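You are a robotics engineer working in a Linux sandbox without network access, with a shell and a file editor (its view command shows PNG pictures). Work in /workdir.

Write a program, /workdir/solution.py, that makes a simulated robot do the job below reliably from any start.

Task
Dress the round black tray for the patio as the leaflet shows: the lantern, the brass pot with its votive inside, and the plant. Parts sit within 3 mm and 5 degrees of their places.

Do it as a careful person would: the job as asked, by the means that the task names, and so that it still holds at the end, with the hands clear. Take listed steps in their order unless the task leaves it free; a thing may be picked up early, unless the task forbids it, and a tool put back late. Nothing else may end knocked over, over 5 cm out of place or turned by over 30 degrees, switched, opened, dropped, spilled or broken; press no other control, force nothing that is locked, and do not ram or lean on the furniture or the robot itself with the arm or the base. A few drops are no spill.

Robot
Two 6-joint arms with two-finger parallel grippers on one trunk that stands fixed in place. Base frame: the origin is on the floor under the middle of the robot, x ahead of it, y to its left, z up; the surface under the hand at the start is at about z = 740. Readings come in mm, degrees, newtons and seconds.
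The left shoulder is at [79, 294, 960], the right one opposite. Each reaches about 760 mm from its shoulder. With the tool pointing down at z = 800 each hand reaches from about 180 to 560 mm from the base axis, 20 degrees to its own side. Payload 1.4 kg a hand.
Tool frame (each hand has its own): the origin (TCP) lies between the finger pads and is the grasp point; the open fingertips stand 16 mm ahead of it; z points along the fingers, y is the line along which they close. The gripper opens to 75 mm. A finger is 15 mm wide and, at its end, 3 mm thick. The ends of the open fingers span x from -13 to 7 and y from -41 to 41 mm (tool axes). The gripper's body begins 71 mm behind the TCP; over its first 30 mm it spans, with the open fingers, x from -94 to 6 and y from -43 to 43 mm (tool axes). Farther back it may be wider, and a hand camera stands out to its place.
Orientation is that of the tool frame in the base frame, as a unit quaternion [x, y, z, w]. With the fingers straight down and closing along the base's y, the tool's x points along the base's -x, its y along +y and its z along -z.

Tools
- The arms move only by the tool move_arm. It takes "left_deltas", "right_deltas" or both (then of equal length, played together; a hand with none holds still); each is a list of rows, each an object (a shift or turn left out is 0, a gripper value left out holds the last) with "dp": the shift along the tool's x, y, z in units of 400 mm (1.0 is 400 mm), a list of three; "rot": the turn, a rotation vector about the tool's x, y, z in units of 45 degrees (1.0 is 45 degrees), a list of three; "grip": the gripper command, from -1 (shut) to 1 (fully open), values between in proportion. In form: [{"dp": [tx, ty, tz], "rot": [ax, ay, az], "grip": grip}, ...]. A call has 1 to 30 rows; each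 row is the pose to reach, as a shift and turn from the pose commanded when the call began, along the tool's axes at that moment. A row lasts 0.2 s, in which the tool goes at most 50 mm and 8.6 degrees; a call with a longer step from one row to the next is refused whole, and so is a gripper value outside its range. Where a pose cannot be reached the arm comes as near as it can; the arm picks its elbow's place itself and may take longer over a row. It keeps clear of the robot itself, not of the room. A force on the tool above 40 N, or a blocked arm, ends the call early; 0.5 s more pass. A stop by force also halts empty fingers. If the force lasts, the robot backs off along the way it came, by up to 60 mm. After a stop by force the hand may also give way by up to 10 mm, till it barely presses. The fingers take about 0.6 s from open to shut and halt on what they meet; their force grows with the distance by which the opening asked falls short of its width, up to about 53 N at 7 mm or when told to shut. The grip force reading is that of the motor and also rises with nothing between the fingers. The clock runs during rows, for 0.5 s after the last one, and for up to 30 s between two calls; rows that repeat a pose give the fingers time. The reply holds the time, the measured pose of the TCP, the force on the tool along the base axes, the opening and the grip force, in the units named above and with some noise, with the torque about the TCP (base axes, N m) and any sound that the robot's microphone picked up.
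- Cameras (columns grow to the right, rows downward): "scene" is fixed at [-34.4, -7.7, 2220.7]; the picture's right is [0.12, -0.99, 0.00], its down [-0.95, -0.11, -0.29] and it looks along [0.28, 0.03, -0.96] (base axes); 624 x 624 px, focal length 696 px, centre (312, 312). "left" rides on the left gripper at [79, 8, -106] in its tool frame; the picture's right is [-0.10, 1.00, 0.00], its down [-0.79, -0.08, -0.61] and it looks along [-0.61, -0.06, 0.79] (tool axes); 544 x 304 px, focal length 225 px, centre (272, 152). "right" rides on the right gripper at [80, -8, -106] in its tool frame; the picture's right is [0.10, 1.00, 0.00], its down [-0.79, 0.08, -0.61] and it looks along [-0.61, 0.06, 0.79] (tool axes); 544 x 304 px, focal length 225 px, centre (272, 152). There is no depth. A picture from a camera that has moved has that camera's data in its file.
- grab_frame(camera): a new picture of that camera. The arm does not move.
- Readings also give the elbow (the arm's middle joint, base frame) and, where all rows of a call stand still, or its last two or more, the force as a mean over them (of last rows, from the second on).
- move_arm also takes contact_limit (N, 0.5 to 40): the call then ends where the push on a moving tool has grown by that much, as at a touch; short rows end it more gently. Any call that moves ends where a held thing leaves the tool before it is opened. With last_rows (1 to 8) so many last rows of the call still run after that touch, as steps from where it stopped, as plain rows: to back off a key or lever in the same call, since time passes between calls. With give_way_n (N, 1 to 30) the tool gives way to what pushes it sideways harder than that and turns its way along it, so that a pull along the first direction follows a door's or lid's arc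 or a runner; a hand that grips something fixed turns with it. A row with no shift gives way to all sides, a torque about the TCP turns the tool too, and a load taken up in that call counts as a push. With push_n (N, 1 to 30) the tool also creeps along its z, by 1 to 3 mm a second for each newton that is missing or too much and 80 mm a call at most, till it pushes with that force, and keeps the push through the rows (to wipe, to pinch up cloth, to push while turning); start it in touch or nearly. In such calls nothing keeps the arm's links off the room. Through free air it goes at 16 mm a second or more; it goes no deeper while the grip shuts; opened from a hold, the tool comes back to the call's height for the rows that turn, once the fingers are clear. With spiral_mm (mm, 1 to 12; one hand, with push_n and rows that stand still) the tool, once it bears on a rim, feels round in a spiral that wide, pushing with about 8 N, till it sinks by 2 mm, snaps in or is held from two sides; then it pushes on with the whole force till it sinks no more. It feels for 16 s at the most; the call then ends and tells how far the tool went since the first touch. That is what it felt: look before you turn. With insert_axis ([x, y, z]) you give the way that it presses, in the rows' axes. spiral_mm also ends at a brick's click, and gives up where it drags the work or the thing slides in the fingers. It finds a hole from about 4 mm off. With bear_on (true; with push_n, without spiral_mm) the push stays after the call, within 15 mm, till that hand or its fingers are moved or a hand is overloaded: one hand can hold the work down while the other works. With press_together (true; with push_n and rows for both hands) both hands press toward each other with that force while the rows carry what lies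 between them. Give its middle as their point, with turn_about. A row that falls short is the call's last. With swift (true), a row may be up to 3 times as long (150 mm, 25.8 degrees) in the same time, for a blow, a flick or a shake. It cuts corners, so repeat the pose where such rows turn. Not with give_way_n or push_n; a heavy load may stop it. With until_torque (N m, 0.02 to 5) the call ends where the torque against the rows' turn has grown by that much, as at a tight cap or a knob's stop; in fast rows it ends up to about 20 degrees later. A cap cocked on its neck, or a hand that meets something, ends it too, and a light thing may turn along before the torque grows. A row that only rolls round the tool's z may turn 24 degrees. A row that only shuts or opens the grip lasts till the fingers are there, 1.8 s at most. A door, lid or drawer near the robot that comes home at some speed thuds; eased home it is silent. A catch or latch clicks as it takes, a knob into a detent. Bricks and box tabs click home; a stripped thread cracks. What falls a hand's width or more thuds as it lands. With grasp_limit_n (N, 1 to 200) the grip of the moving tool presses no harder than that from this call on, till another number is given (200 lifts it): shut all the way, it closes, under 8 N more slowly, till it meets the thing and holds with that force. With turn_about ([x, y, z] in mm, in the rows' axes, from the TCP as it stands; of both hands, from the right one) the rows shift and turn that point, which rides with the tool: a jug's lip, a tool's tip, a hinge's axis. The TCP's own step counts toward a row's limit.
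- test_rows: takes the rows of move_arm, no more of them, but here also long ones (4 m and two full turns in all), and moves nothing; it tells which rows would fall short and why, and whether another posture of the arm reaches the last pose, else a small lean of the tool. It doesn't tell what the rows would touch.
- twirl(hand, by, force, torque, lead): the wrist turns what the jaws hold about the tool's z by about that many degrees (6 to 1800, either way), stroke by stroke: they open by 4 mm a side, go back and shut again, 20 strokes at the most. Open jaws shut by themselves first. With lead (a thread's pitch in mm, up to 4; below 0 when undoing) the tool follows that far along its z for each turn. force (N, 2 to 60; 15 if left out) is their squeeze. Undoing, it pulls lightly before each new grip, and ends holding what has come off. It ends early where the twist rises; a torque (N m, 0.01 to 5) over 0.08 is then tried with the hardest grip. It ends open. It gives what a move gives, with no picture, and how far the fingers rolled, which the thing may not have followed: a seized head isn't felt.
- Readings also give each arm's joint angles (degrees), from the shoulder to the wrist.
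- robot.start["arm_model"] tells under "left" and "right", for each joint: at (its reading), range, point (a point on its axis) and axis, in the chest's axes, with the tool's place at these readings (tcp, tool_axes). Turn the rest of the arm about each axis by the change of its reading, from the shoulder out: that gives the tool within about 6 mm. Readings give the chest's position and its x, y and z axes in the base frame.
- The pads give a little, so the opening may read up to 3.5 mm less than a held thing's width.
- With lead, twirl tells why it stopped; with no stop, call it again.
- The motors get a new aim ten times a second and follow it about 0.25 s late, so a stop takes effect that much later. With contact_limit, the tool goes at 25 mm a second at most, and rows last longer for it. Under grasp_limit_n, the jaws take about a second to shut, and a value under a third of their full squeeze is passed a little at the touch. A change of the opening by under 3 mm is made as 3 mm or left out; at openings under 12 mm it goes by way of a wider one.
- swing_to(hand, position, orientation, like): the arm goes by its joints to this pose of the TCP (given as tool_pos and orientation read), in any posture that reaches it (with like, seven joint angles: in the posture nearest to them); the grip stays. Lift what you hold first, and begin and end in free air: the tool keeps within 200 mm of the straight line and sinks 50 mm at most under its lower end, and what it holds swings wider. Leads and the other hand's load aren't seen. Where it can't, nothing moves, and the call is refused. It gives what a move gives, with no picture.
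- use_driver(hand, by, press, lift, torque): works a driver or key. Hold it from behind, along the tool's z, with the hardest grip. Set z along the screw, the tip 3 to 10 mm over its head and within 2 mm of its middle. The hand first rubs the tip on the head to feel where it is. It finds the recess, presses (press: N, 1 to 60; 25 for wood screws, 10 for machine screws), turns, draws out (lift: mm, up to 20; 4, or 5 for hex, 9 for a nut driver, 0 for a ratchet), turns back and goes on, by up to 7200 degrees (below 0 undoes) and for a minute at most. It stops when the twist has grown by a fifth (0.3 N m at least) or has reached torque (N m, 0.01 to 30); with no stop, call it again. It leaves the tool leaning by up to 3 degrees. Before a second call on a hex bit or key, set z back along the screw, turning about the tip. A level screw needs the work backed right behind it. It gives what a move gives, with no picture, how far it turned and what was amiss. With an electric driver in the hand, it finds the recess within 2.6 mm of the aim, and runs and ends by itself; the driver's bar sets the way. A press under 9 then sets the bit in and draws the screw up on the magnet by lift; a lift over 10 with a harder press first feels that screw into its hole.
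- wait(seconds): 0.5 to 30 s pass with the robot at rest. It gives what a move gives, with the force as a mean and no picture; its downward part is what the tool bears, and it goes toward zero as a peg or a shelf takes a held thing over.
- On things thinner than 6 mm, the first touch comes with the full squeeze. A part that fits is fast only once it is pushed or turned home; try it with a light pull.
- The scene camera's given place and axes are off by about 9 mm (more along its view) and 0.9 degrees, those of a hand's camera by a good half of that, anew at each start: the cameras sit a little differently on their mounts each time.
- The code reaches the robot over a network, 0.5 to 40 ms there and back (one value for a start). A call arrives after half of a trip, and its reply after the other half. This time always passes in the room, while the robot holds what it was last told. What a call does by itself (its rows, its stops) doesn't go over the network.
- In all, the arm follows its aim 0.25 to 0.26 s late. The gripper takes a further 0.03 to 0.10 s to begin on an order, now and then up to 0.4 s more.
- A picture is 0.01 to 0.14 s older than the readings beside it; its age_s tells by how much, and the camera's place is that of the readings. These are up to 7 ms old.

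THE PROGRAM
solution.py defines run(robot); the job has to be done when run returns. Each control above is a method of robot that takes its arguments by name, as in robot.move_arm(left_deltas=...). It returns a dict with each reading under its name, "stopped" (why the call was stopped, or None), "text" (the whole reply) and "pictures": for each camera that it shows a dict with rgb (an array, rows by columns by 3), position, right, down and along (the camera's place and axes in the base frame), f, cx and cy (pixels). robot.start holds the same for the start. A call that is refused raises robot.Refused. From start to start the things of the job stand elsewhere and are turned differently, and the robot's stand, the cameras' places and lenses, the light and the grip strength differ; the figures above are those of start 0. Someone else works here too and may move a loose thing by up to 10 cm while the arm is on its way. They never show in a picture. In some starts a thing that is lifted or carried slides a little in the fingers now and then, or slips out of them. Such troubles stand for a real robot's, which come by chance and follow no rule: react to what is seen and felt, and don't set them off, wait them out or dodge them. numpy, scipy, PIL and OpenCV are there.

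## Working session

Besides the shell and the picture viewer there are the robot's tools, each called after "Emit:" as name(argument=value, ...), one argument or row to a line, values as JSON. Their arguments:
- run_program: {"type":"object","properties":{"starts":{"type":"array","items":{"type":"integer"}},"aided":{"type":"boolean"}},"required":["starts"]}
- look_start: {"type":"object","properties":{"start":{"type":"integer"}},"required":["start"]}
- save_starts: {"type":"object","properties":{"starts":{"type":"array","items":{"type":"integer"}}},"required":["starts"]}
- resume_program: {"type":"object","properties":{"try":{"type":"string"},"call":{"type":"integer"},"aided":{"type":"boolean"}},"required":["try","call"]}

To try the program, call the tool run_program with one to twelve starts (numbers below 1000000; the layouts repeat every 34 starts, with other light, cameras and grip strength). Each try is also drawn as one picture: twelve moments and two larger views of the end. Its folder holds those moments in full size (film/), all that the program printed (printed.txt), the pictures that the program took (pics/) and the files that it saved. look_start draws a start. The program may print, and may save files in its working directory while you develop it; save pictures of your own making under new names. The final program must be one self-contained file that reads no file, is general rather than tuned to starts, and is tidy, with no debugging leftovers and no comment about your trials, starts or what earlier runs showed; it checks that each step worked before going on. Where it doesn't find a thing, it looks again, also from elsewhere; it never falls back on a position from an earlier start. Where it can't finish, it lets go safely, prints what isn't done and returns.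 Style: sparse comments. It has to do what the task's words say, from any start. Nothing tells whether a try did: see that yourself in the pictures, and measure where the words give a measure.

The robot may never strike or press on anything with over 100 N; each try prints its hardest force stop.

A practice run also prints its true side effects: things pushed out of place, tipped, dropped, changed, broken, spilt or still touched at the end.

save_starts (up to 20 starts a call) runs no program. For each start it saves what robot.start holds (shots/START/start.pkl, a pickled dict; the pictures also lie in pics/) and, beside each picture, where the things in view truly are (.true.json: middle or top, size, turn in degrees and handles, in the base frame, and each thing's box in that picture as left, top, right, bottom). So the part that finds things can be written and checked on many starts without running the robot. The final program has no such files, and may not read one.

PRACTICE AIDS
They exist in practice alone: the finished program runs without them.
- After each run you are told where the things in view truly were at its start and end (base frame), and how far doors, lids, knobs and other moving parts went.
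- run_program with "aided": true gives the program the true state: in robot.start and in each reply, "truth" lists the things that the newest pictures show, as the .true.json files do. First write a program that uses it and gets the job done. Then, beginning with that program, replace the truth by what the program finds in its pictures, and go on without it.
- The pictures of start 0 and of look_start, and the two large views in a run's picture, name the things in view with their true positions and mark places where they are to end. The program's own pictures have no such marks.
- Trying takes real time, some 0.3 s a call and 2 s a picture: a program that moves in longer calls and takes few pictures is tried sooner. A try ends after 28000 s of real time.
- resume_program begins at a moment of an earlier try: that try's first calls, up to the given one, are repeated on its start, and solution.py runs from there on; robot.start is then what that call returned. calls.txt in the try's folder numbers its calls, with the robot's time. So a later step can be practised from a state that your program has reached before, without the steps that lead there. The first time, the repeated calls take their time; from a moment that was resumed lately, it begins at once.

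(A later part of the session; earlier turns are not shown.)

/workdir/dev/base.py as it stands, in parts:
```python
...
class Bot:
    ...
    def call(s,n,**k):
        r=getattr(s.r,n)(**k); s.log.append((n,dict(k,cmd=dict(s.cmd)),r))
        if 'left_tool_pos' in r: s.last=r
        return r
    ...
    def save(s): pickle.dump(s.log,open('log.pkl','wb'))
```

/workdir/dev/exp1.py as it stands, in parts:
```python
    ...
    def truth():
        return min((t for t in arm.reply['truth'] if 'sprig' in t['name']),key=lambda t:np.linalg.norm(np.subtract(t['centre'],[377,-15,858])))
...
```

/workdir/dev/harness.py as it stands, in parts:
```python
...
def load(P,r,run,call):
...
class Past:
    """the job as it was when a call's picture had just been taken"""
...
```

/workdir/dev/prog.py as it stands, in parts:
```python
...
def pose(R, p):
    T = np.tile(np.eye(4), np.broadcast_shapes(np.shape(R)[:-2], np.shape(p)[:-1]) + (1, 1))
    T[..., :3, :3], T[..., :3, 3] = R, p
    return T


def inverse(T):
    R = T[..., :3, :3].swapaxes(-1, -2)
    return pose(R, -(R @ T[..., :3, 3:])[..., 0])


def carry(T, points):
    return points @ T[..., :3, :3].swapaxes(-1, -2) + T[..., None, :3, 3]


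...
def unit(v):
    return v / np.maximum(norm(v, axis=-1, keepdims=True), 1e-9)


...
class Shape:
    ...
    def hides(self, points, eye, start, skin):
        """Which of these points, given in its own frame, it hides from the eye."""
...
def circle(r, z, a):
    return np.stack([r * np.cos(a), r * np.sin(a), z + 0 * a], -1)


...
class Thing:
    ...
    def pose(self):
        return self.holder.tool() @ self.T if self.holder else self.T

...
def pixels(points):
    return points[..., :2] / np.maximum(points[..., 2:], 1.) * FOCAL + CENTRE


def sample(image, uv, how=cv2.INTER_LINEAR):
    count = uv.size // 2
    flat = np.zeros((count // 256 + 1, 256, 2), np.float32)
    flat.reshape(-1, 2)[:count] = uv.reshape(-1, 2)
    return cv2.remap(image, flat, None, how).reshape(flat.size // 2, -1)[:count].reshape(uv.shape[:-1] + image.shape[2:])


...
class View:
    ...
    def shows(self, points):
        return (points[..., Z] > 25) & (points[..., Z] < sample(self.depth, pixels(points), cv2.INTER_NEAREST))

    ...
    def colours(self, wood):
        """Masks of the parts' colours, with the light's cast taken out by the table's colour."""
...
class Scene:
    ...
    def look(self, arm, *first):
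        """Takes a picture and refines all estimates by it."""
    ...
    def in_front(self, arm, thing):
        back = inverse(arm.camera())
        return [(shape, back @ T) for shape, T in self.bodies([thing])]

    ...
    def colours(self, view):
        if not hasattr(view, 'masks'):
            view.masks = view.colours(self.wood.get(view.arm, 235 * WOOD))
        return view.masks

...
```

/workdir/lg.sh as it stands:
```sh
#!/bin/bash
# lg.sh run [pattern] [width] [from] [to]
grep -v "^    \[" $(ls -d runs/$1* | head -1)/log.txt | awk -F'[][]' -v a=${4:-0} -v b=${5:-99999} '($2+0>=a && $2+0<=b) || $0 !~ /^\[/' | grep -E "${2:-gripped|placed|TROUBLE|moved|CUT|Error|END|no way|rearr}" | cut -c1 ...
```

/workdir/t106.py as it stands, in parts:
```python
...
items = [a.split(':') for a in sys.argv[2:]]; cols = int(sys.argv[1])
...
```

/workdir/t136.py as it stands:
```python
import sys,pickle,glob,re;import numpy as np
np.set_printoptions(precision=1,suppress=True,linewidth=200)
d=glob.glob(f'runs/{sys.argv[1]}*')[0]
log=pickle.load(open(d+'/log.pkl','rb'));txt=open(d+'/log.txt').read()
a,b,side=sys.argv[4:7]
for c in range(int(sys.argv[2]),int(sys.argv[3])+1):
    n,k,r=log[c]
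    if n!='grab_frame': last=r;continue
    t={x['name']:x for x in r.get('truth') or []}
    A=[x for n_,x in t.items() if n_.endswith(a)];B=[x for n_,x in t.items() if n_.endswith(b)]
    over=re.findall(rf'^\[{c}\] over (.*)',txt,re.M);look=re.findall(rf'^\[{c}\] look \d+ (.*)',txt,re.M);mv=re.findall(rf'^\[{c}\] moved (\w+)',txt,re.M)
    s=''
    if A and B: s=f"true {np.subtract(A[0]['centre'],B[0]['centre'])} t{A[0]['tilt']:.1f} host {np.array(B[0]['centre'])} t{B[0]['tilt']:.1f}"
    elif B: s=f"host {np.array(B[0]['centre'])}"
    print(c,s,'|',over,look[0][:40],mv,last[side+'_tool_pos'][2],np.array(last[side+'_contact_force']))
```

```bash
cd /workdir; python t136.py 036_start403 336 384 votive 'brass pot' left | cut -c1-150; python t136.py 036_start403 505 640 votive 'brass pot' left | cut -c1-150 | head -12; ./lg.sh 036_start403 'find|try|cand|stand up|placed|gripped|TROUBLE|CUT' 170 336 700; sed -n '/^SHAPES/,/^    .sprig/p' src/b_shapes.py
```

```text
340 true [222. 235. -16.] t90.0 host [247.  28. 776.] t0.0 | [] left vote:86/5 leat:66/100 tray:57/96 la [] 948.7 [10.  -5.7  2.6]
342 true [222. 235. -16.] t90.0 host [247.  28. 776.] t0.0 | [] left leat:62/100 tray:22/82 lane:148/88  [] 992.5 [ 6.5 -5.4  2.7]
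344 true [222. 235. -16.] t90.0 host [247.  28. 776.] t0.0 | [] left leat:40/100 tray:23/83 slee:106/98  [] 996.9 [-8.7  0.9 -2.4]
346 true [222. 235. -16.] t90.0 host [247.  28. 776.] t0.0 | [] left leat:22/100 slee:70/86 vote:110/65  [] 821.1 [-11.7   5.1  -0.9]
349 true [222. 235. -16.] t90.0 host [247.  28. 776.] t0.0 | [] left slee:65/89 lane:48/50 [] 828.3 [ 0.5 -1.3  3.6]
351 true [222. 235. -16.] t90.0 host [247.  28. 776.] t0.0 | [] left leat:30/100 vote:49/100 cane:65/91 [] 809.2 [-7.5  6.6  2. ]
353 true [222. 235. -16.] t90.0 host [247.  28. 776.] t0.0 | [] left vote:45/100 leat:36/100 cane:24/100 [] 810.7 [ 1.9 -0.6  2.4]
355 true [222. 235. -16.] t90.0 host [247.  28. 776.] t0.0 | [] left vote:47/98 leat:24/96 slee:65/98 la [] 819.9 [-10.1   5.3   1.5]
357 true [222. 235. -16.] t90.0 host [247.  28. 776.] t0.0 | [] left vote:51/98 leat:19/95 slee:61/97 la [] 796.7 [-0.1 -0.8  3. ]
359 true [222. 235. -16.] t90.0 host [247.  28. 776.] t0.0 | [] left vote:63/98 slee:52/100 cane:61/98 [] 763.1 [-1.4 -0.7  3.2]
362 true [222. 235. -16.] t90.0 host [247.  28. 776.] t0.0 | [] left vote:36/100 slee:53/100 cane:61/100 [] 764.3 [-4.1  2.1  0.5]
364 true [221. 236.   7.] t90.0 host [247.  28. 776.] t0.0 | [] left vote:36/100 leat:17/100 slee:60/98  [] 787.9 [ 5.3 -3.  -6.2]
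367 true [216. 195.  14.] t179.0 host [247.  28. 776.] t0.0 | [] left vote:35/100 tray:22/50 leat:58/90 l [] 797.3 [1.2 1.5 4.5]
371  | [] left vote:134/65 tray:20/55 leat:76/93 l [] 814.5 [-1.  -0.1 -6.6]
373  | [] left vote:90/52 leat:55/100 tray:39/87 l [] 862.5 [-9.2  6.1 -0.4]
375  | [] left vote:111/58 tray:36/25 leat:32/100  [] 823.1 [ 9.1 -2.5 -1.7]
377  | [] left vote:124/58 tray:33/76 leat:26/100  [] 802.4 [ 1.  -2.   2.6]
379  | [] left vote:142/56 tray:29/59 leat:14/100  [] 774.7 [ 0.5 -1.1  4.1]
383 true [214. 193. -14.] t180.0 host [247.  28. 776.] t0.0 | [] left vote:95/56 tray:28/50 leat:17/100 l [] 775.5 [ 0.5 -0.7  0.6]
507 true [ 1. -2. 65.] t179.0 host [248.  27. 776.] t0.0 | ['votive [ 0.19  0.1  70.53] 1.5'] left pott:276/92 vote:90/62 tray:138/81  [] 857.3 [ 5.3 
509 true [ 0. -2. 65.] t179.0 host [248.  27. 776.] t0.0 | ['votive [ 0.38 -2.14 67.54] 2.12'] right pott:172/92 vote:21/100 tray:80/70 [] 857.4 [ 4. 
512 true [ 0. -1. 21.] t177.0 host [248.  27. 776.] t0.0 | ['votive [-0.4  -0.51 23.38] 0.22'] left pott:282/89 vote:91/44 tray:131/69  [] 812.0 [0.7 
514 true [ 0. -1. 11.] t177.0 host [248.  27. 776.] t0.0 | ['votive [-0.31  2.02 15.64] 2.86'] left pott:268/89 vote:90/52 tray:129/66  [] 802.1 [ 0.9
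516 true [ 0. -2.  9.] t179.0 host [248.  27. 776.] t0.0 | ['votive [ 0.01  0.26 13.51] 0.71'] left pott:266/89 vote:92/49 tray:127/66  [] 800.8 [ 3.9
518 true [ 0. -1. -4.] t179.0 host [248.  27. 776.] t0.0 | ['votive [-0.71  1.18  0.81] 0.68'] left pott:210/85 vote:68/40 tray:105/67  [] 786.9 [ 1.4
521 true [-1. -1. -4.] t180.0 host [248.  27. 776.] t0.0 | [] left pott:284/93 vote:96/39 tray:126/70  [] 823.0 [-0.6 -1.  -4.8]
523 true [-1. -1. -4.] t180.0 host [248.  27. 776.] t0.0 | ['votive [-0.11 -0.28  0.59] 0.06'] left pott:266/100 vote:69/52 tray:112/79 [] 907.3 [ 7. 
525 true [-1. -1. -4.] t180.0 host [248.  27. 776.] t0.0 | [] left cane:63/98 leat:45/100 land:94/97 s [] 918.5 [-7.4 -1.6 -2.2]
527 true [-1. -1. -4.] t180.0 host [248.  27. 776.] t0.0 | [] left cane:96/97 tray:75/83 leat:37/100 s [] 870.3 [6.9 0.7 0.3]
529 true [-1. -1. -4.] t180.0 host [248.  27. 776.] t0.0 | [] left cane:107/95 tray:69/80 leat:33/97 s [] 849.6 [ 0.4 -0.3  3.7]
531 true [-1. -1. -4.] t180.0 host [248.  27. 776.] t0.0 | [] left cane:135/92 tray:42/69 leat:21/100  [] 808.5 [ 1.  -0.6  3.1]
[336] CUT left stopped in row 7 (left hand): the held thing left the tool; the commanded pose is now the measured one []
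[336] TROUBLE Trouble('the left arm was stopped')
[344] find votive False 0
[344] find votive False 0
[344] find votive False 0
[344] find votive [482.58 284.19 759.78] 14.5
[351] find votive [483.99 284.19 759.93] 53.0
[353] stand up votive left 1.92 48.0
[361] gripped votive 39.3
[382] gripped votive 39.1
[475] TROUBLE Trouble('the votive does not go into its place')
[493] gripped votive 39.0
[523] placed votive [('pot', np.float64(0.3)), ('votive', np.float64(0.5))]
[525]      | candle true [335 305 785] t0 y-86 err [15.7 -2.  -0.2] t0.1
[525] choose candle left 0.01 pitch 16.0
[525] choose candle left 0.01 pitch 16.0
[527]      | candle true [335 305 785] t0 y-86 err [15.7 -2.  -0.2] t0.1
[529]      | candle true [335 305 785] t0 y-86 err [15.7 -2.  -0.2] t0.1
[531]      | candle true [335 305 785] t0 y-86 err [15.7 -2.  -0.2] t0.1
[533] gripped candle 45.2
[534]      | candle true [335 305 785] t0 y-86 err [15.7 -2.  -0.2] t0.8
[536]      | candle true [334 304 809] t0 y-86 err [15.4 -1.1 -1.1] t0.1
[536] lifted candle 45.2 [ 0.4  -0.64 -0.    0.04 -0.45 -1.08]
[538]      | lantern base true [395  39 759] t0 y-95 err [14.5 -2.1 -0.7] t0.1 | candle true [398  40 850] t1 y-130 err [14.9 -0.7 -0.4] t0.7
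[540]      | lantern base true [395  39 759] t0 y-95 err [14.5 -2.1 -0.7] t0.1 | candle true [396  39 835] t1 y-131 err [14.4 -1.  -1.2] t0.3
[540] over candle [ 1.2   0.95 37.28] 0.34
[542]      | lantern base true [395  39 759] t0 y-95 err [14.4 -2.1 -0.7] t0.1 | candle true [394  38 823] t1 y-131 err [14.2 -1.3 -0.7] t0.2
[542] over candle [-1.32 -0.1  25.7 ] 0.23
[544]      | lantern base true [395  39 759] t0 y-95 err [14.3 -2.3 -0.7] t0.1 | candle true [395  37 812] t1 y-131 err [13.7 -0.7 -0.3] t0.1
[544] over candle [-0.56 -0.44 15.16] 0.12
[546]      | lantern base true [395  39 759] t0 y-95 err [14.4 -2.4 -0.7] t0.1 | candle true [394  38 797] t1 y-131 err [14.8 -1.6 -0.7] t0.3
[546] over candle [-0.33 -0.32 -0.22] 0.28
[549]      | lantern base true [395  39 759] t0 y-95 err [14.3 -2.4 -0.7] t0.1 | candle true [394  39 797] t0 y-131 err [14.5 -2.1 -0.4] t0.2
[551]      | lantern base true [395  39 759] t0 y-95 err [14.3 -2.3 -0.7] t0.1 | candle true [394  39 797] t0 y-131 err [14.4 -2.1 -0.4] t0.2
[551] over candle [-0.66  0.15  0.05] 0.22
[551] placed candle [('lantern base', np.float64(1.1)), ('candle', np.float64(0.7))]
[561] gripped sleeve 5.3
[563] CUT left stopped in row 9 (left hand): the held thing left the tool; the commanded pose is now the measured one []
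[563] TROUBLE Trouble('the left arm was stopped')
[571] find sleeve False 0
[571] find sleeve [515.91 375.69 739.98] 0.45
[581] gripped sleeve 6.5
[606] placed sleeve [('lantern base', np.float64(0.5)), ('candle', np.float64(0.8)), ('sleeve', np.float64(1.3))]
[618] gripped pot lid 16.7
[642] placed pot lid [('pot', np.float64(0.2)), ('votive', np.float64(0.6)), ('pot lid', np.float64(0.3))]
[653] gripped lantern lid 23.2
[670] placed lantern lid [('lantern base', np.float64(0.7)), ('candle', np.float64(0.8)), ('sleeve', np.float64(0.7)), ('lantern lid', np.float64(0.3))]
[698] gripped sprig 37.6
SHAPES = {
    'tray': Shape(
        [(0, 0), (159.5, 0), (161, 19.5), (157.5, 19.5), (156, 6), (0, 6)],
        [(160.7, 18, DARK, IN, FAR), (159, 3.5, DARK, IN, NEAR), (155, 8.3, PALE, IN, FAR)],
        paint=[(130, 6, 'black'), (60, 6, 'black')]),
    'lantern base': Shape(
        [(0, 0), (56, 0), (59.5, 4), (59.5, 15.5), (56.2, 15.5), (56.2, 7), (28.2, 7), (28.2, 27.5), (25.3, 27.5), (25.3, 7), (0, 7)],
        [(59.25, 15.3, PALE, IN, ALL), (56.2, 15.1, PALE, OUT, FAR), (28.1, 27.3, PALE, IN, ALL), (25.4, 27.3, PALE, OUT, ALL)],
        paint=[(52, 10, 'white'), (35, 10, 'white'), (4, 20, 'white')], kg=.17),
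    'candle': Shape(
        [(0, 0), (23, 0), (23, 79.5), (4, 78), (3, 90), (0, 90)],
        [(22.4, 79.5, PALE, IN, FAR), (22.9, 1.3, PALE, IN, NEAR)], [(23, 6, 23, 76, PALE), (3.8, 81, 2.4, 88, GOLD)],
        paint=[(14, 79, 'cream'), (14, 40, 'cream'), (14, 5, 'cream')], kg=.08, fades=PALE, waist=40),
    'sleeve': Shape(
        [(48.2, 0), (54, 0), (54, 149.5), (48.2, 149.5), (48.2, 0)],
        [(54.1, 148.8, PALE, IN, ALL), (48.2, 149.4, PALE, OUT, ALL), (53.8, .9, PALE, IN, NEAR)], [(54, 5, 54, 145, PALE)],
        paint=[(51, 149, 'white')], kg=.36, waist=75),
    'lantern lid': Shape(
        [(0, 0), (47, 0), (47, 6), (55, 6), (55, 10.5), (41, 15), (40, 21), (9, 25), (11, 27), (11, 42.5), (0, 42.5)],
        [(55.3, 10.2, PALE, IN, ALL), (40.9, 20.9, PALE, IN, NEAR), (41.2, 16.4, PALE, OUT, NEAR),
         (11.8, 41.2, PALE, OUT, FAR), (10.9, 25.9, PALE, OUT, NEAR)],
        paint=[(48, 12, 'white'), (30, 22, 'white'), (5, 42, 'black')], kg=.13),
    'pot': Shape(
        [(0, 0), (42, 0), (52, 16), (52.5, 61.5), (48.6, 61.5), (48.6, 20), (41, 4.5), (23, 4.5), (23, 12), (21, 12), (21, 4.5), (0, 4.5)],
        [(52.3, 61.3, BRASS, IN, ALL), (49, 61.1, BRASS, OUT, ALL), (41.2, 5, BRASS, IN, FAR),
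         (22.3, 12.2, BRASS, OUT, FAR), (20, 5, BRASS, IN, FAR)],
        [(52.2, 20, 52.3, 58, BRASS)], paint=[(46, 60, 'brass'), (25, 30, 'brass')], kg=.2, waist=34),
    'votive': Shape(
        [(0, 0), (20, 0), (20, 43.5), (17.5, 43.5), (17.5, 37), (0, 37)],
        [(19.8, 43, PINK, IN, FAR), (17.8, 37.3, GREEN, IN, FAR), (17.6, 43, GREEN, IN, NEAR), (19.5, .8, PINK, IN, NEAR)],
        [(20, 4, 20, 40, PINK)], paint=[(18.5, 42, 'pink'), (7, 40, 'cream')], kg=.05, fades=PINK, waist=22),
    'pot lid': Shape(
        [(0, 0), (47.5, 0), (47.5, 5), (52.3, 5), (52.3, 9.5), (40, 19), (30, 23), (5, 28), (8.3, 32), (8.3, 44), (0, 44.5)],
        [((52.1, 47, 40, 30), (9.5, 14.6, 19.6, 23), GOLD, IN, ALL), ((8.6, 8.6, 7.9, 6.3), (31.4, 42.7, 44.4, 45.2), ANY, EITHER, ALL)],
        paint=[(45, 12, 'brass'), (22, 22, 'brass')], kg=.1),
    'planter': Shape(
        [(0, 0), (53, 0), (56.3, 97), (51.1, 97), (51.1, 77.5), (0, 77.5)],
        [(56.6, 96.7, PALE, IN, ALL), (51.1, 96.6, PALE, OUT, ALL)]
        + [(r, z, PALE, side, ALL, x, y) for x, y, z in HOLES for r, side in ((7.05, IN), (4.05, OUT))],
        paint=[(53.8, 97, 'white'), (12, 80, 'moss')], kg=.4, waist=49),
    'sprig': Shape(
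```

```bash
cd /workdir; cat > t137.py <<'E'
import sys,pickle,glob,os;import numpy as np
for d in sorted(sum((glob.glob(f'runs/{r}*') for r in sys.argv[1:]),[])):
    if not os.path.exists(d+'/truth.pkl'): continue
    log=pickle.load(open(d+'/truth.pkl','rb'));last={};worst={}
    for c,(n,k,r) in enumerate(log):
        for x in r.get('truth') or []:
            if 'sprig' not in x['name'] and 'leaflet' not in x['name']:
                last[x['name']]=x['tilt']
                if x['tilt']>30: worst.setdefault(x['name'],[]).append((c,x['tilt']))
    bad={k:v for k,v in last.items() if v>4}
    if bad or worst: print(d,'END',bad,'ever',{k:(v[0],v[-1]) for k,v in worst.items()})
E
python t137.py 02 03; python t106.py 3 036_start403:342 036_start403:344 036_start403:346 036_start403:349 036_start403:351 036_start403:353 036_start403:355 036_start403:359 036_start403:371 036_start403:373 036_start403:377 036_start403:203 2>&1 | tail -3; cat t106.py; ls runs/036_start403/pics | head -5
```

```text
runs/033_start304 END {'sign post': 90} ever {'sign post': ((1, 90), (944, 90))}
runs/033_start310 END {'sign post': 90} ever {'sign post': ((11, 90), (640, 90))}
runs/033_start338 END {'sign post': 90} ever {'sign post': ((10, 90), (323, 90))}
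runs/033_start339 END {'sign post': 90} ever {'sign post': ((214, 90), (600, 90))}
runs/034_start304 END {'sign post': 90} ever {'sign post': ((1, 90), (375, 90))}
runs/034_start311 END {'sign post': 90} ever {'sign post': ((221, 90), (321, 90))}
runs/034_start312 END {'sign post': 90} ever {'sign post': ((1, 90), (299, 90))}
runs/034_start314 END {'sign post': 90} ever {'sign post': ((157, 90), (321, 90))}
runs/034_start316 END {'sign post': 90} ever {'sign post': ((10, 90), (526, 90))}
runs/034_start320 END {'sign post': 90} ever {'sign post': ((11, 90), (328, 90))}
runs/034_start325 END {'sign post': 90} ever {'sign post': ((13, 90), (433, 90))}
runs/034_start329 END {'sign post': 90} ever {'sign post': ((11, 90), (545, 90))}
runs/034_start333 END {'sign post': 90} ever {'sign post': ((10, 90), (739, 90))}
runs/034_start339 END {'sign post': 90} ever {'sign post': ((192, 90), (329, 90))}
runs/035_start344 END {'sign post': 90} ever {'sign post': ((11, 90), (765, 90))}
runs/035_start349 END {'sign post': 90} ever {'sign post': ((10, 90), (309, 90))}
runs/035_start350 END {'sign post': 90} ever {'sign post': ((11, 90), (1010, 90))}
runs/035_start351 END {'sign post': 90} ever {'sign post': ((10, 90), (701, 90))}
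runs/035_start354 END {'sign post': 90} ever {'sign post': ((10, 90), (332, 90))}
runs/035_start356 END {'sign post': 90} ever {'sign post': ((13, 90), (320, 90))}
runs/035_start363 END {'sign post': 90} ever {'sign post': ((11, 90), (643, 90))}
runs/035_start367 END {'sign post': 90} ever {'sign post': ((10, 90), (395, 90))}
runs/035_start371 END {'sign post': 90} ever {'sign post': ((281, 90), (379, 90))}
runs/035_start372 END {'sign post': 90} ever {'sign post': ((10, 90), (347, 90))}
runs/036_start374 END {'sign post': 90} ever {'sign post': ((11, 90), (325, 90))}
runs/036_start378 END {'sign post': 90} ever {'sign post': ((11, 90), (764, 90))}
runs/036_start383 END {'sign post': 90} ever {'sign post': ((10, 90), (322, 90))}
runs/036_start384 END {'sign post': 90} ever {'sign post': ((1, 90), (591, 90))}
runs/036_start388 END {'sign post': 90} ever {'sign post': ((11, 90), (295, 90))}
runs/036_start390 END {'sign post': 90} ever {'sign post': ((13, 90), (317, 90))}
runs/036_start392 END {'sign post': 90} ever {'sign post': ((12, 90), (306, 90))}
runs/036_start397 END {'sign post': 90} ever {'sign post': ((13, 90), (290, 90))}
runs/036_start400 END {'sign post': 90} ever {'sign post': ((10, 90), (484, 90)), 'battery candle': ((281, 65), (356, 70))}
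runs/036_start403 END {'scented votive': 180, 'sign post': 90} ever {'sign post': ((12, 90), (656, 90)), 'scented votive': ((336, 90), (993, 180))}
    f = glob.glob(f'runs/{run}/pics/{int(n):03d}_*.png')[0]; j = json.load(open(f[:-3] + 'json'))
        ~~~~~~~~~~~~~~~~~~~~~~~~~~~~~~~~~~~~~~~~~~~~~~~~^^^
IndexError: list index out of range
import sys, json, numpy as np
from PIL import Image, ImageDraw
items = [a.split(':') for a in sys.argv[2:]]; cols = int(sys.argv[1])
w = 1500 // cols; h = w * 304 // 544
sheet = Image.new('RGB', (cols * w, -(-len(items) // cols) * h))
for i, (run, n) in enumerate(items):
    import glob
    f = glob.glob(f'runs/{run}/pics/{int(n):03d}_*.png')[0]; j = json.load(open(f[:-3] + 'json'))
    im = Image.open(f).convert('RGB').resize((w, h))
    ImageDraw.Draw(im).text((3, 3), f'{run} {n} ' + '%d %d %d' % tuple(j['position']), fill=(255, 255, 0))
    sheet.paste(im, (i % cols * w, i // cols * h))
sheet.save('tmp/sheet.png')
000_left.json
000_left.png
000_right.json
000_right.png
000_scene.json
```

```bash
cd /workdir; cat > t138.py <<'E'
# sheet of raw pictures by call:  cols run call[:x,y,w]...   (crop about x,y of width w)
import sys,pickle,glob;sys.path.insert(0,'dev')
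import numpy as np,cv2
from PIL import Image,ImageDraw
cols=int(sys.argv[1]);d=glob.glob(f'runs/{sys.argv[2]}*')[0];log=pickle.load(open(d+'/log.pkl','rb'));items=sys.argv[3:]
w=1500//cols;h=w*304//544
sheet=Image.new('RGB',(cols*w,-(-len(items)//cols)*h))
for i,it in enumerate(items):
    c,*crop=it.split(':');p=list(log[int(c)][2]['pictures'].values())[0]
    im=Image.fromarray(cv2.imdecode(p['png'],cv2.IMREAD_COLOR))
    if crop:
        x,y,s=map(int,crop[0].split(','));im=im.crop((x-s//2,y-s*152//544,x+s//2,y+s*152//544))
    im=im.resize((w,h),Image.LANCZOS);ImageDraw.Draw(im).text((3,3),c,fill=(255,255,0));sheet.paste(im,(i%cols*w,i//cols*h))
sheet.save('tmp/sheet.png')
E
python t138.py 3 036_start403 342 344 346 349 351 353 355 359 371 373 377 203; ./lg.sh 036_start400 'find|stand up|placed|gripped|TROUBLE|CUT|UNST|moved' 170 150 420
```

```text
[150] gripped votive 38.9
[179] moved votive 0.63 0.9 [ 0.06  1.2  -1.6  -1.74 -0.01  0.04]
[186] placed votive [('pot', np.float64(2.5)), ('votive', np.float64(2.8))]
[186] UNSTACK pot
[196] gripped votive 38.9
[215] gripped pot 4.6
[236] TROUBLE Trouble('the pot is not in its place')
[246] gripped pot 5.3
[267] placed pot [('pot', np.float64(1.0))]
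[277] gripped votive 39.1
[295] placed votive [('pot', np.float64(0.2)), ('votive', np.float64(0.0))]
[300] find candle False 0
[300] find candle False 0
[300] find candle False 0
[300] find candle [419.56 217.51 764.98] 16.5
[306] find candle [429.14 143.22 763.05] 10.0
[313] find candle False 0
[313] find candle False 0
[313] find candle False 0
[313] find candle [417.54 218.25 766.97] 3.5
[319] find candle False 0
[321] find candle False 0
[321] find candle False 0
[321] find candle False 0
[321] find candle [417.18 218.09 766.66] 4.5
[327] find candle False 0
[329] find candle False 0
[329] find candle False 0
[329] find candle False 0
[329] find candle [417.54 217.62 766.67] 12.0
[335] find candle False 0
[337] find candle False 0
[337] find candle False 0
[337] find candle False 0
[337] find candle [418.23 217.39 766.42] 14.0
[343] find candle [415.83 227.35 764.55] 9.5
[345] moved candle 0.31 0.66 [ -7.32   2.53  -0.64   3.83   5.   -11.1 ]
[345] stand up candle left 3.41 62.0
[347] moved candle 0.27 0.7 [ 5.93  0.64  1.48 -3.64 -3.31 11.55]
[353] gripped candle 44.9
[373] gripped candle 45.1
[395] placed candle [('lantern base', np.float64(1.4)), ('candle', np.float64(0.7))]
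[405] gripped sleeve 6.5
```

View /workdir/tmp/sheet.png

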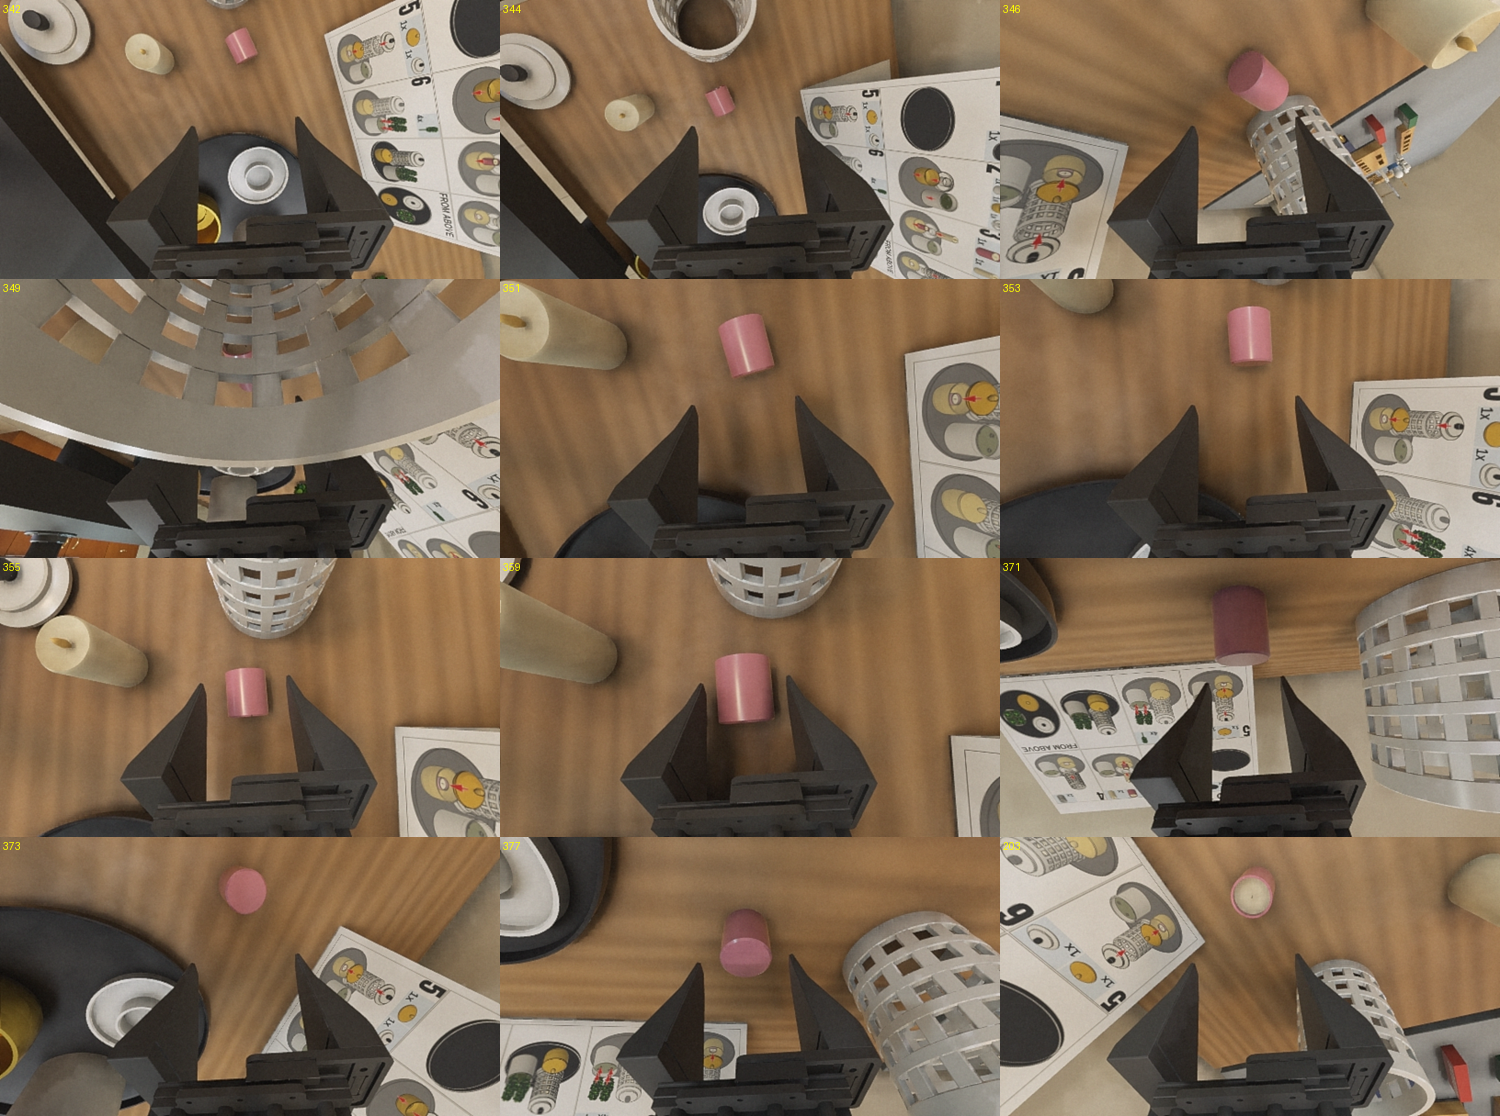

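```bash
cd /workdir; cat > t139.py <<'E'
import sys,pickle,glob;import numpy as np
d=glob.glob(f'runs/{sys.argv[1]}*')[0];log=pickle.load(open(d+'/log.pkl','rb'));side=sys.argv[4];prev=None
for c in range(int(sys.argv[2]),int(sys.argv[3])+1):
    n,k,r=log[c]
    s=[(x['name'][-6:],x['centre'],x['tilt']) for x in r.get('truth') or [] if any(x['name'].endswith(w) for w in sys.argv[5:])]
    who='L' if 'left_deltas' in k else 'R' if 'right_deltas' in k else k.get('camera')
    print(c,who,len(k.get('left_deltas') or k.get('right_deltas') or []),r.get(side+'_tool_pos') if n!='grab_frame' else '',r.get(side+'_width') if n!='grab_frame' else '',s,[l for l in r['text'].splitlines() if 'sound' in l or 'hear' in l or 'thud' in l])
E
python t139.py 036_start400 196 208 left candle votive;  python t139.py 036_start400 266 284 left candle votive; python t138.py 3 036_start400 203 207 269 271 273 275 278 280 282 2>&1 | tail -1
```

```text
196 L 3 [358.0, 33.8, 792.8] 38.9 [('candle', [411.0, 187.0, 785.0], 0), ('votive', [361.0, 39.0, 772.0], 0)] []
197 left 0   [('candle', [411.0, 187.0, 785.0], 0), ('votive', [361.0, 39.0, 772.0], 0)] []
198 L 25 [359.9, 34.9, 862.5] 38.9 [('candle', [411.0, 187.0, 785.0], 0), ('votive', [362.0, 39.0, 841.0], 0)] []
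199 left 0   [('candle', [411.0, 187.0, 785.0], 0), ('votive', [362.0, 39.0, 841.0], 0)] []
200 L 26 [409.8, 315.5, 806.3] 38.9 [('candle', [411.0, 187.0, 785.0], 0), ('votive', [414.0, 316.0, 788.0], 1)] []
201 left 0   [('candle', [411.0, 187.0, 785.0], 0), ('votive', [414.0, 316.0, 788.0], 1)] []
202 L 13 [409.9, 315.5, 779.9] 38.9 [('candle', [411.0, 187.0, 785.0], 0), ('votive', [414.0, 315.0, 762.0], 1)] []
203 L 6 [410.7, 315.5, 780.2] 53.0 [('candle', [411.0, 187.0, 785.0], 0), ('votive', [414.0, 315.0, 762.0], 0)] []
204 L 10 [413.9, 316.9, 815.4] 53.0 [('candle', [411.0, 187.0, 785.0], 0), ('votive', [414.0, 315.0, 762.0], 0)] []
205 left 0   [('candle', [411.0, 187.0, 785.0], 0), ('votive', [414.0, 315.0, 762.0], 0)] []
206 L 16 [387.8, 41.5, 902.7] 74.9 [('candle', [415.0, 197.0, 785.0], 0), ('votive', [414.0, 315.0, 762.0], 0)] []
207 left 0   [('candle', [415.0, 197.0, 785.0], 0), ('votive', [414.0, 315.0, 762.0], 0)] []
208 L 12 [381.9, 79.8, 850.0] 29.5 [('candle', [415.0, 197.0, 785.0], 0), ('votive', [414.0, 315.0, 762.0], 0)] []
266 L 20 [318.1, 18.8, 980.6] 74.9 [('candle', [415.0, 197.0, 785.0], 0), ('votive', [414.0, 315.0, 762.0], 0)] []
267 left 0   [('candle', [415.0, 197.0, 785.0], 0), ('votive', [414.0, 315.0, 762.0], 0)] []
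268 L 12 [404.5, 238.2, 847.7] 74.9 [('candle', [415.0, 197.0, 785.0], 0), ('votive', [414.0, 315.0, 762.0], 0)] []
269 left 0   [('candle', [415.0, 197.0, 785.0], 0), ('votive', [414.0, 315.0, 762.0], 0)] []
270 L 24 [410.2, 315.5, 827.3] 66.0 [('candle', [415.0, 197.0, 785.0], 0), ('votive', [414.0, 315.0, 762.0], 0)] []
271 left 0   [('candle', [415.0, 197.0, 785.0], 0), ('votive', [414.0, 315.0, 762.0], 0)] []
272 L 8 [410.1, 315.8, 807.0] 66.0 [('candle', [415.0, 197.0, 785.0], 0), ('votive', [414.0, 315.0, 762.0], 0)] []
273 left 0   [('candle', [415.0, 197.0, 785.0], 0), ('votive', [414.0, 315.0, 762.0], 0)] []
274 L 11 [410.4, 315.1, 781.2] 66.0 [('candle', [415.0, 197.0, 785.0], 0), ('votive', [414.0, 315.0, 762.0], 0)] []
275 left 0   [('candle', [415.0, 197.0, 785.0], 0), ('votive', [414.0, 315.0, 762.0], 0)] []
276 L 6 [410.5, 315.3, 781.4] 39.4 [('candle', [415.0, 197.0, 785.0], 0), ('votive', [414.0, 315.0, 762.0], 0)] []
277 L 3 [410.5, 315.3, 781.4] 39.1 [('candle', [415.0, 197.0, 785.0], 0), ('votive', [414.0, 315.0, 762.0], 0)] []
278 left 0   [('candle', [415.0, 197.0, 785.0], 0), ('votive', [414.0, 315.0, 762.0], 0)] []
279 L 10 [411.0, 314.7, 806.0] 39.1 [('candle', [415.0, 197.0, 785.0], 0), ('votive', [414.0, 315.0, 786.0], 0)] []
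280 left 0   [('candle', [415.0, 197.0, 785.0], 0), ('votive', [414.0, 315.0, 786.0], 0)] []
281 L 22 [358.4, 34.3, 864.1] 39.1 [('candle', [418.0, 177.0, 779.0], 65), ('votive', [363.0, 41.0, 843.0], 0)] []
282 left 0   [('candle', [418.0, 177.0, 779.0], 65), ('votive', [363.0, 41.0, 843.0], 0)] []
283 L 21 [353.6, 32.3, 816.4] 39.1 [('candle', [418.0, 177.0, 779.0], 65), ('votive', [358.0, 38.0, 796.0], 1)] []
284 left 0   [('candle', [418.0, 177.0, 779.0], 65), ('votive', [358.0, 38.0, 796.0], 1)] []
IndexError: list index out of range
```

```bash
cd /workdir; python t139.py 036_start400 1 196 left candle | awk '{k=$0; sub(/^[^(]*/,"",k); if (k!=p) print; p=k}' | grep -v "^[0-9]* [a-zA-Z]* [0-9]* .*\[\] \[\]$" | cut -c1-140 | head -20; ./lg.sh 036_start400 'look.*cane|find candle' 130 1 300 | sed -E 's/(look [0-9]+ [a-z]+).*(cane:[0-9\/]+).*/\1 \2/' | tr '\n' ';'
```

```text
1 R 16 [319.6, 93.9, 956.1] 74.9 [('candle', [529.0, 212.0, 785.0], 0)] []
141 L 17 [477.4, 227.3, 864.2] 74.6 [('candle', [430.0, 212.0, 785.0], 0)] []
154 L 22 [359.0, 32.7, 863.1] 38.9 [('candle', [411.0, 187.0, 785.0], 0)] []
[34] find candle [534.02 207.86 740.01] 0.4;[53] look 25 right cane:42/90;[55] look 26 right cane:40/90;[57] look 27 right cane:28/93;[60] look 28 right cane:28/96;[62] look 29 right cane:41/95;[64] look 30 right cane:59/100;[66] look 31 right cane:55/87;[68] look 32 right cane:53/94;[70] look 33 right cane:52/96;[73] look 34 right cane:53/96;[75] look 35 right cane:52/94;[78] look 36 right cane:41/88;[80] look 37 right cane:44/95;[84] look 39 right cane:22/91;[86] look 40 right cane:14/86;[111] look 50 left cane:18/67;[113] look 51 left cane:33/64;[115] look 52 left cane:27/74;[117] look 53 left cane:19/89;[120] look 54 left cane:19/89;[122] look 55 left cane:29/62;[140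] look 63 left cane:17/100;[142] look 64 left cane:80/0;[144] look 65 left cane:66/5;[146] look 66 left cane:38/3;[148] look 67 left cane:19/5;[151] look 68 left cane:15/7;[153] look 69 left cane:15/7;[166] look 75 right cane:23/0;[190] look 86 left cane:18/0;[199] look 90 left cane:25/0;[201] look 91 left cane:52/8;[205] look 92 left cane:47/4;[207] look 93 left cane:65/2;[209] look 94 left cane:77/8;[211] look 95 left cane:74/5;[213] look 96 left cane:62/10;[216] look 97 left cane:61/10;[218] look 98 left cane:72/8;[220] look 99 left cane:79/9;[222] look 100 left cane:79/9;[224] look 101 left cane:78/6;[226] look 102 left cane:75/4;[229] look 103 left cane:81/12;[231] look 104 left cane:76/8;[234] look 105 left cane:77/16;[240] look 108 left cane:63/2;[242] look 109 left cane:49/4;[244] look 110 left cane:39/0;[247] look 111 left cane:39/3;[249] look 112 left cane:50/4;[269] look 121 left cane:64/0;[271] look 122 left cane:15/0;[278] look 125 left cane:21/0;[280] look 126 left cane:29/3;[282] look 127 left cane:24/0;[300] find candle False 0;[300] find candle False 0;[300] find candle False 0;[300] find candle [419.56 217.51 764.98] 16.5;
```

```bash
cd /workdir; cat > t140.py <<'E'
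import sys,glob,pickle;sys.path.insert(0,'dev')
import numpy as np, prog as P, harness as H
np.set_printoptions(precision=0,suppress=True)
N={'candle':'battery candle','sleeve':'lattice sleeve','pot':'brass pot','votive':'scented votive','planter':'round planter','block':'sprig block','leaflet':'tray leaflet','tray':'round tray'}
for d in sorted(sum((glob.glob(f'runs/{r}*') for r in sys.argv[1:]),[])):
    snaps=pickle.load(open(d+'/snaps.pkl','rb'));log=pickle.load(open(d+'/truth.pkl','rb'));ev={};first_seen={};now={};hist=[]
    for c,(n,k,r) in enumerate(log):
        for x in r.get('truth') or []: first_seen.setdefault(x['name'],np.array(x['centre']));now[x['name']]=np.array(x['centre'])
        hist.append(dict(now))
    state={}
    for c in sorted(snaps):
        job,arm,first=pickle.loads(snaps[c])
        for i,t in enumerate([*job.parts.values(),*job.sprigs]):
            if t.T is None: state[i]=0;continue
            if t.missed>state.get(i,0) and t.missed<=2 and t not in first and not t.holder:
                n=N.get(t.name,t.name)
                mv=np.linalg.norm(hist[c][n]-first_seen[n]) if n in hist[c] else -1
                ev.setdefault((t.name,'placed' if t in job.placed else ''),[]).append((c,t.missed,int(mv)))
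            state[i]=t.missed
    print(d[5:],{' '.join(k):v[:5]+[len(v)] for k,v in ev.items()})
E
(OMP_NUM_THREADS=1 python t140.py 036 034 > tmp/a.txt 2>&1 & OMP_NUM_THREADS=1 python t140.py 035 033 > tmp/b.txt 2>&1; wait); cat tmp/a.txt tmp/b.txt | cut -c1-420
```

```text
034_start304 {'sprig ': [(342, 1, -1), (405, 1, -1), (405, 1, -1), (405, 1, -1), 4]}
034_start311 {'sprig ': [(340, 1, -1), (340, 1, -1), (340, 1, -1), (340, 1, -1), 4]}
034_start312 {'planter placed': [(117, 1, 187), 1], 'block ': [(117, 1, 0), 1], 'sprig ': [(328, 1, -1), (328, 1, -1), (328, 1, -1), (328, 1, -1), 4]}
034_start314 {'leaflet ': [(63, 1, 0), 1], 'sprig ': [(340, 1, -1), (340, 1, -1), (340, 1, -1), (340, 1, -1), 4], 'lantern lid placed': [(402, 1, 446), (404, 2, 446), 2]}
034_start316 {'tray ': [(247, 1, 0), 1], 'planter placed': [(247, 1, 168), 1], 'block ': [(247, 1, 0), 1], 'sprig ': [(529, 1, -1), (529, 1, -1), (529, 1, -1), (529, 1, -1), (660, 2, -1), 5]}
034_start320 {'sprig ': [(331, 1, -1), (331, 1, -1), (331, 1, -1), (331, 1, -1), 4], 'leaflet ': [(519, 1, 0), 1]}
034_start325 {'sprig ': [(453, 1, -1), (453, 1, -1), (453, 1, -1), (453, 1, -1), 4]}
034_start329 {'lantern base placed': [(393, 1, 268), 1], 'sprig ': [(564, 1, -1), (564, 1, -1), (564, 1, -1), (564, 1, -1), 4]}
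034_start333 {'sprig ': [(357, 1, -1), (357, 1, -1), (357, 1, -1), (357, 1, -1), (462, 1, -1), 6], 'lantern lid placed': [(418, 1, 422), (420, 2, 422), 2], 'block ': [(447, 1, 20), (497, 1, 19), 2]}
034_start339 {'planter placed': [(314, 1, 169), 1], 'sprig ': [(363, 1, -1), (363, 1, -1), (363, 1, -1), (363, 1, -1), (442, 2, -1), 5]}
036_start374 {'sprig ': [(344, 1, -1), (344, 1, -1), (344, 1, -1), (344, 1, -1), 4]}
036_start378 {'sprig ': [(486, 1, -1), (486, 1, -1), (486, 1, -1), (486, 1, -1), 4]}
036_start383 {'sprig ': [(363, 1, -1), (363, 1, -1), (363, 1, -1), (363, 1, -1), 4], 'lantern lid placed': [(421, 1, 405), (423, 2, 405), 2]}
036_start384 {'sprig ': [(308, 1, -1), (308, 1, -1), (308, 1, -1), (308, 1, -1), 4]}
036_start388 {'sprig ': [(313, 1, -1), (313, 1, -1), (313, 1, -1), (313, 1, -1), 4], 'tray ': [(499, 1, 0), 1], 'leaflet ': [(499, 1, 0), 1]}
036_start390 {'sprig ': [(352, 1, -1), (352, 1, -1), (352, 1, -1), (352, 1, -1), (485, 1, -1), 5], 'block ': [(640, 1, 0), 1], 'pot lid placed': [(642, 1, 450), (644, 2, 450), 2]}
036_start392 {'sprig ': [(324, 1, -1), (324, 1, -1), (324, 1, -1), (324, 1, -1), 4]}
036_start397 {'sprig ': [(309, 1, -1), (309, 1, -1), (309, 1, -1), (309, 1, -1), 4], 'block ': [(491, 1, 16), 1]}
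036_start400 {'candle ': [(144, 1, 99), (146, 2, 99), (306, 1, 116), (319, 1, 116), (339, 1, 116), 5], 'lantern base placed': [(151, 1, 254), (153, 2, 254), (278, 1, 254), (280, 2, 254), 4], 'sprig ': [(520, 1, -1), (520, 1, -1), (520, 1, -1), (520, 1, -1), 4], 'pot lid placed': [(576, 1, 532), (580, 1, 532), 2]}
036_start403 {'sprig ': [(673, 1, -1), (673, 1, -1), (673, 1, -1), (673, 1, -1), 4]}
033_start304 {'candle placed': [(505, 1, 206), 1], 'lantern base placed': [(693, 1, 309), 1], 'sprig ': [(880, 1, -1), (963, 1, -1), (963, 1, -1), (963, 1, -1), (963, 1, -1), 5]}
033_start310 {'sprig ': [(362, 1, -1), (362, 1, -1), (362, 1, -1), (362, 1, -1), 4]}
033_start338 {'sprig ': [(284, 1, -1), (341, 1, -1), (341, 1, -1), (341, 1, -1), 4]}
033_start339 {'sprig ': [(619, 1, -1), (619, 1, -1), (619, 1, -1), (619, 1, -1), (700, 2, -1), 5], 'pot lid placed': [(897, 1, 438), 1]}
035_start344 {'sprig ': [(472, 1, -1), (472, 1, -1), (472, 1, -1), (472, 1, -1), (601, 1, -1), 5], 'pot lid placed': [(533, 1, 477), 1]}
035_start349 {'sprig ': [(327, 1, -1), (327, 1, -1), (327, 1, -1), (327, 1, -1), (400, 2, -1), 5]}
035_start350 {'tray ': [(212, 1, 0), 1], 'pot placed': [(212, 1, 305), (225, 1, 305), 2], 'planter placed': [(212, 1, 168), 1], 'block ': [(212, 1, 0), 1], 'lantern base placed': [(646, 1, 253), 1], 'sprig ': [(1013, 1, -1), (1013, 1, -1), (1013, 1, -1), (1013, 1, -1), (1172, 1, -1), 9]}
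035_start351 {'sprig ': [(370, 1, -1), (370, 1, -1), (370, 1, -1), (370, 1, -1), 4], 'lantern lid placed': [(495, 1, 394), (501, 2, 394), 2]}
035_start354 {'sprig ': [(350, 1, -1), (350, 1, -1), (350, 1, -1), (350, 1, -1), 4]}
035_start356 {'sprig ': [(341, 1, -1), (341, 1, -1), (341, 1, -1), (341, 1, -1), (472, 2, -1), 5], 'pot lid placed': [(637, 1, 450), (639, 2, 450), 2]}
035_start363 {'sprig ': [(681, 1, -1), (681, 1, -1), (681, 1, -1), (681, 1, -1), 4]}
035_start367 {'sprig ': [(399, 1, -1), (399, 1, -1), (399, 1, -1), (399, 1, -1), 4], 'lantern lid placed': [(460, 1, 422), (466, 2, 422), 2]}
035_start371 {'sprig ': [(412, 1, -1), (412, 1, -1), (412, 1, -1), (412, 1, -1), 4], 'lantern lid placed': [(479, 1, 430), 1]}
035_start372 {'sprig ': [(281, 1, -1), (382, 1, -1), (382, 1, -1), (382, 1, -1), 4]}
```

```bash
cd /workdir; cat > t141.py <<'E'
import sys,re,glob; sys.path.insert(0,'dev')
import numpy as np, prog as P, harness as H, cv2
np.set_printoptions(precision=2,suppress=True,linewidth=200)
P.DBG.out=open('/dev/null','w')
for d in sorted(sum((glob.glob(f'runs/{r}*') for r in sys.argv[1:]),[])):
    past=H.Past(d[5:]); txt=open(d+'/log.txt').read(); rows=[]
    calls=[int(c) for c in re.findall(r'^\[(\d+)\] look \d+ \w+ (?:pott\S+ )?vote',txt,re.M)]
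    for call in calls:
        job,arm,first=past.at(call); t=job.parts['votive']
        if t not in first: continue
        view=job.look(arm,*first); T=P.inverse(view.camera)@t.pose()
        facing=-P.unit((T@[0,0,22,1])[:3])@T[:3,2]
        if abs(facing)<.55: continue
        dots=P.circle(7,37*(facing>0),np.arange(12)*np.pi/6); seen=P.carry(T,dots)
        if not view.shows(seen).all(): continue
        if any(s.hides(P.carry(P.inverse(th)@T,dots),P.inverse(th)[:3,3],4.,1.5).any() for s,th in job.in_front(arm,t)): continue
        rgb=P.sample(cv2.GaussianBlur(np.float32(view.rgb),(0,0),.8),P.pixels(seen))*P.WOOD/job.wood[arm]
        r,g,b=np.median(rgb,0)
        tr=[x['tilt'] for x in past.log[call][2].get('truth') or [] if 'votive' in x['name']]
        rows.append((call,facing,P.sample(job.colours(view)['pink'],P.pixels(seen),cv2.INTER_NEAREST).mean(),(g-b)/(r+1e-6),g/r,bool(t.holder),tr[0] if tr else -1))
    r=np.array(rows,float); ok=r[:,6]<30
    print(d[5:],ok.sum(),'pink max',r[ok,2].max().round(2),'(g-b)/r',np.percentile(r[ok,3],[0,50,100]),'g/r',np.percentile(r[ok,4],[0,50,100]))
    if (~ok).any(): print(r[~ok][:14])
E
(OMP_NUM_THREADS=1 python t141.py 036 > tmp/a.txt 2>&1 & OMP_NUM_THREADS=1 python t141.py 035 > tmp/b.txt 2>&1; wait); cat tmp/a.txt tmp/b.txt | cut -c1-200
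```

```text
036_start374 13 pink max 0.0 (g-b)/r [0.09 0.19 0.2 ] g/r [0.86 0.88 0.95]
036_start378 34 pink max 0.0 (g-b)/r [0.11 0.18 0.21] g/r [0.86 0.89 0.95]
036_start383 13 pink max 0.0 (g-b)/r [0.14 0.17 0.19] g/r [0.86 0.89 0.93]
036_start384 5 pink max 0.0 (g-b)/r [0.15 0.18 0.19] g/r [0.9  0.92 0.94]
036_start388 12 pink max 0.0 (g-b)/r [0.13 0.19 0.21] g/r [0.86 0.88 0.92]
036_start390 12 pink max 0.0 (g-b)/r [0.14 0.18 0.2 ] g/r [0.88 0.89 0.94]
036_start392 12 pink max 0.0 (g-b)/r [0.16 0.18 0.2 ] g/r [0.85 0.89 0.94]
036_start397 13 pink max 0.0 (g-b)/r [0.15 0.19 0.2 ] g/r [0.87 0.9  0.94]
036_start400 41 pink max 0.0 (g-b)/r [0.12 0.19 0.21] g/r [0.87 0.88 0.94]
036_start403 45 pink max 1.0 (g-b)/r [-0.05  0.2   0.25] g/r [0.63 0.87 0.95]
[[340.     0.96   0.     0.27   0.74   0.    90.  ]
 [383.     0.74   1.    -0.06   0.63   0.   180.  ]
 [385.     0.74   1.    -0.05   0.63   1.   180.  ]
 [387.     0.75   1.     0.02   0.58   1.   180.  ]
 [389.     0.74   1.     0.02   0.57   1.   180.  ]
 [391.     0.74   1.     0.03   0.56   1.   180.  ]
 [393.     0.74   1.     0.02   0.56   1.   174.  ]
 [396.     0.76   1.     0.01   0.57   1.   173.  ]
 [403.     0.78   1.     0.02   0.55   1.   178.  ]
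 [405.     0.77   1.     0.04   0.56   1.   177.  ]
 [407.     0.77   1.     0.02   0.56   1.   176.  ]
 [409.     0.77   1.     0.03   0.56   1.   176.  ]
 [411.     0.77   1.     0.02   0.56   1.   171.  ]
 [414.     0.77   1.     0.03   0.55   1.   168.  ]]
035_start344 47 pink max 0.0 (g-b)/r [0.11 0.18 0.22] g/r [0.87 0.9  0.96]
035_start349 14 pink max 0.0 (g-b)/r [0.13 0.19 0.22] g/r [0.86 0.89 0.94]
035_start350 5 pink max 0.0 (g-b)/r [0.12 0.15 0.17] g/r [0.9  0.91 0.94]
035_start351 12 pink max 0.0 (g-b)/r [0.12 0.19 0.23] g/r [0.86 0.9  0.94]
035_start354 19 pink max 0.0 (g-b)/r [0.12 0.17 0.19] g/r [0.88 0.9  0.95]
035_start356 13 pink max 0.0 (g-b)/r [0.13 0.18 0.2 ] g/r [0.89 0.91 0.95]
035_start363 13 pink max 0.0 (g-b)/r [0.14 0.17 0.18] g/r [0.88 0.89 0.92]
035_start367 33 pink max 0.0 (g-b)/r [0.11 0.19 0.22] g/r [0.83 0.88 0.94]
035_start371 20 pink max 0.0 (g-b)/r [0.12 0.19 0.21] g/r [0.86 0.88 0.96]
035_start372 13 pink max 0.0 (g-b)/r [0.12 0.2  0.21] g/r [0.86 0.88 0.95]
```

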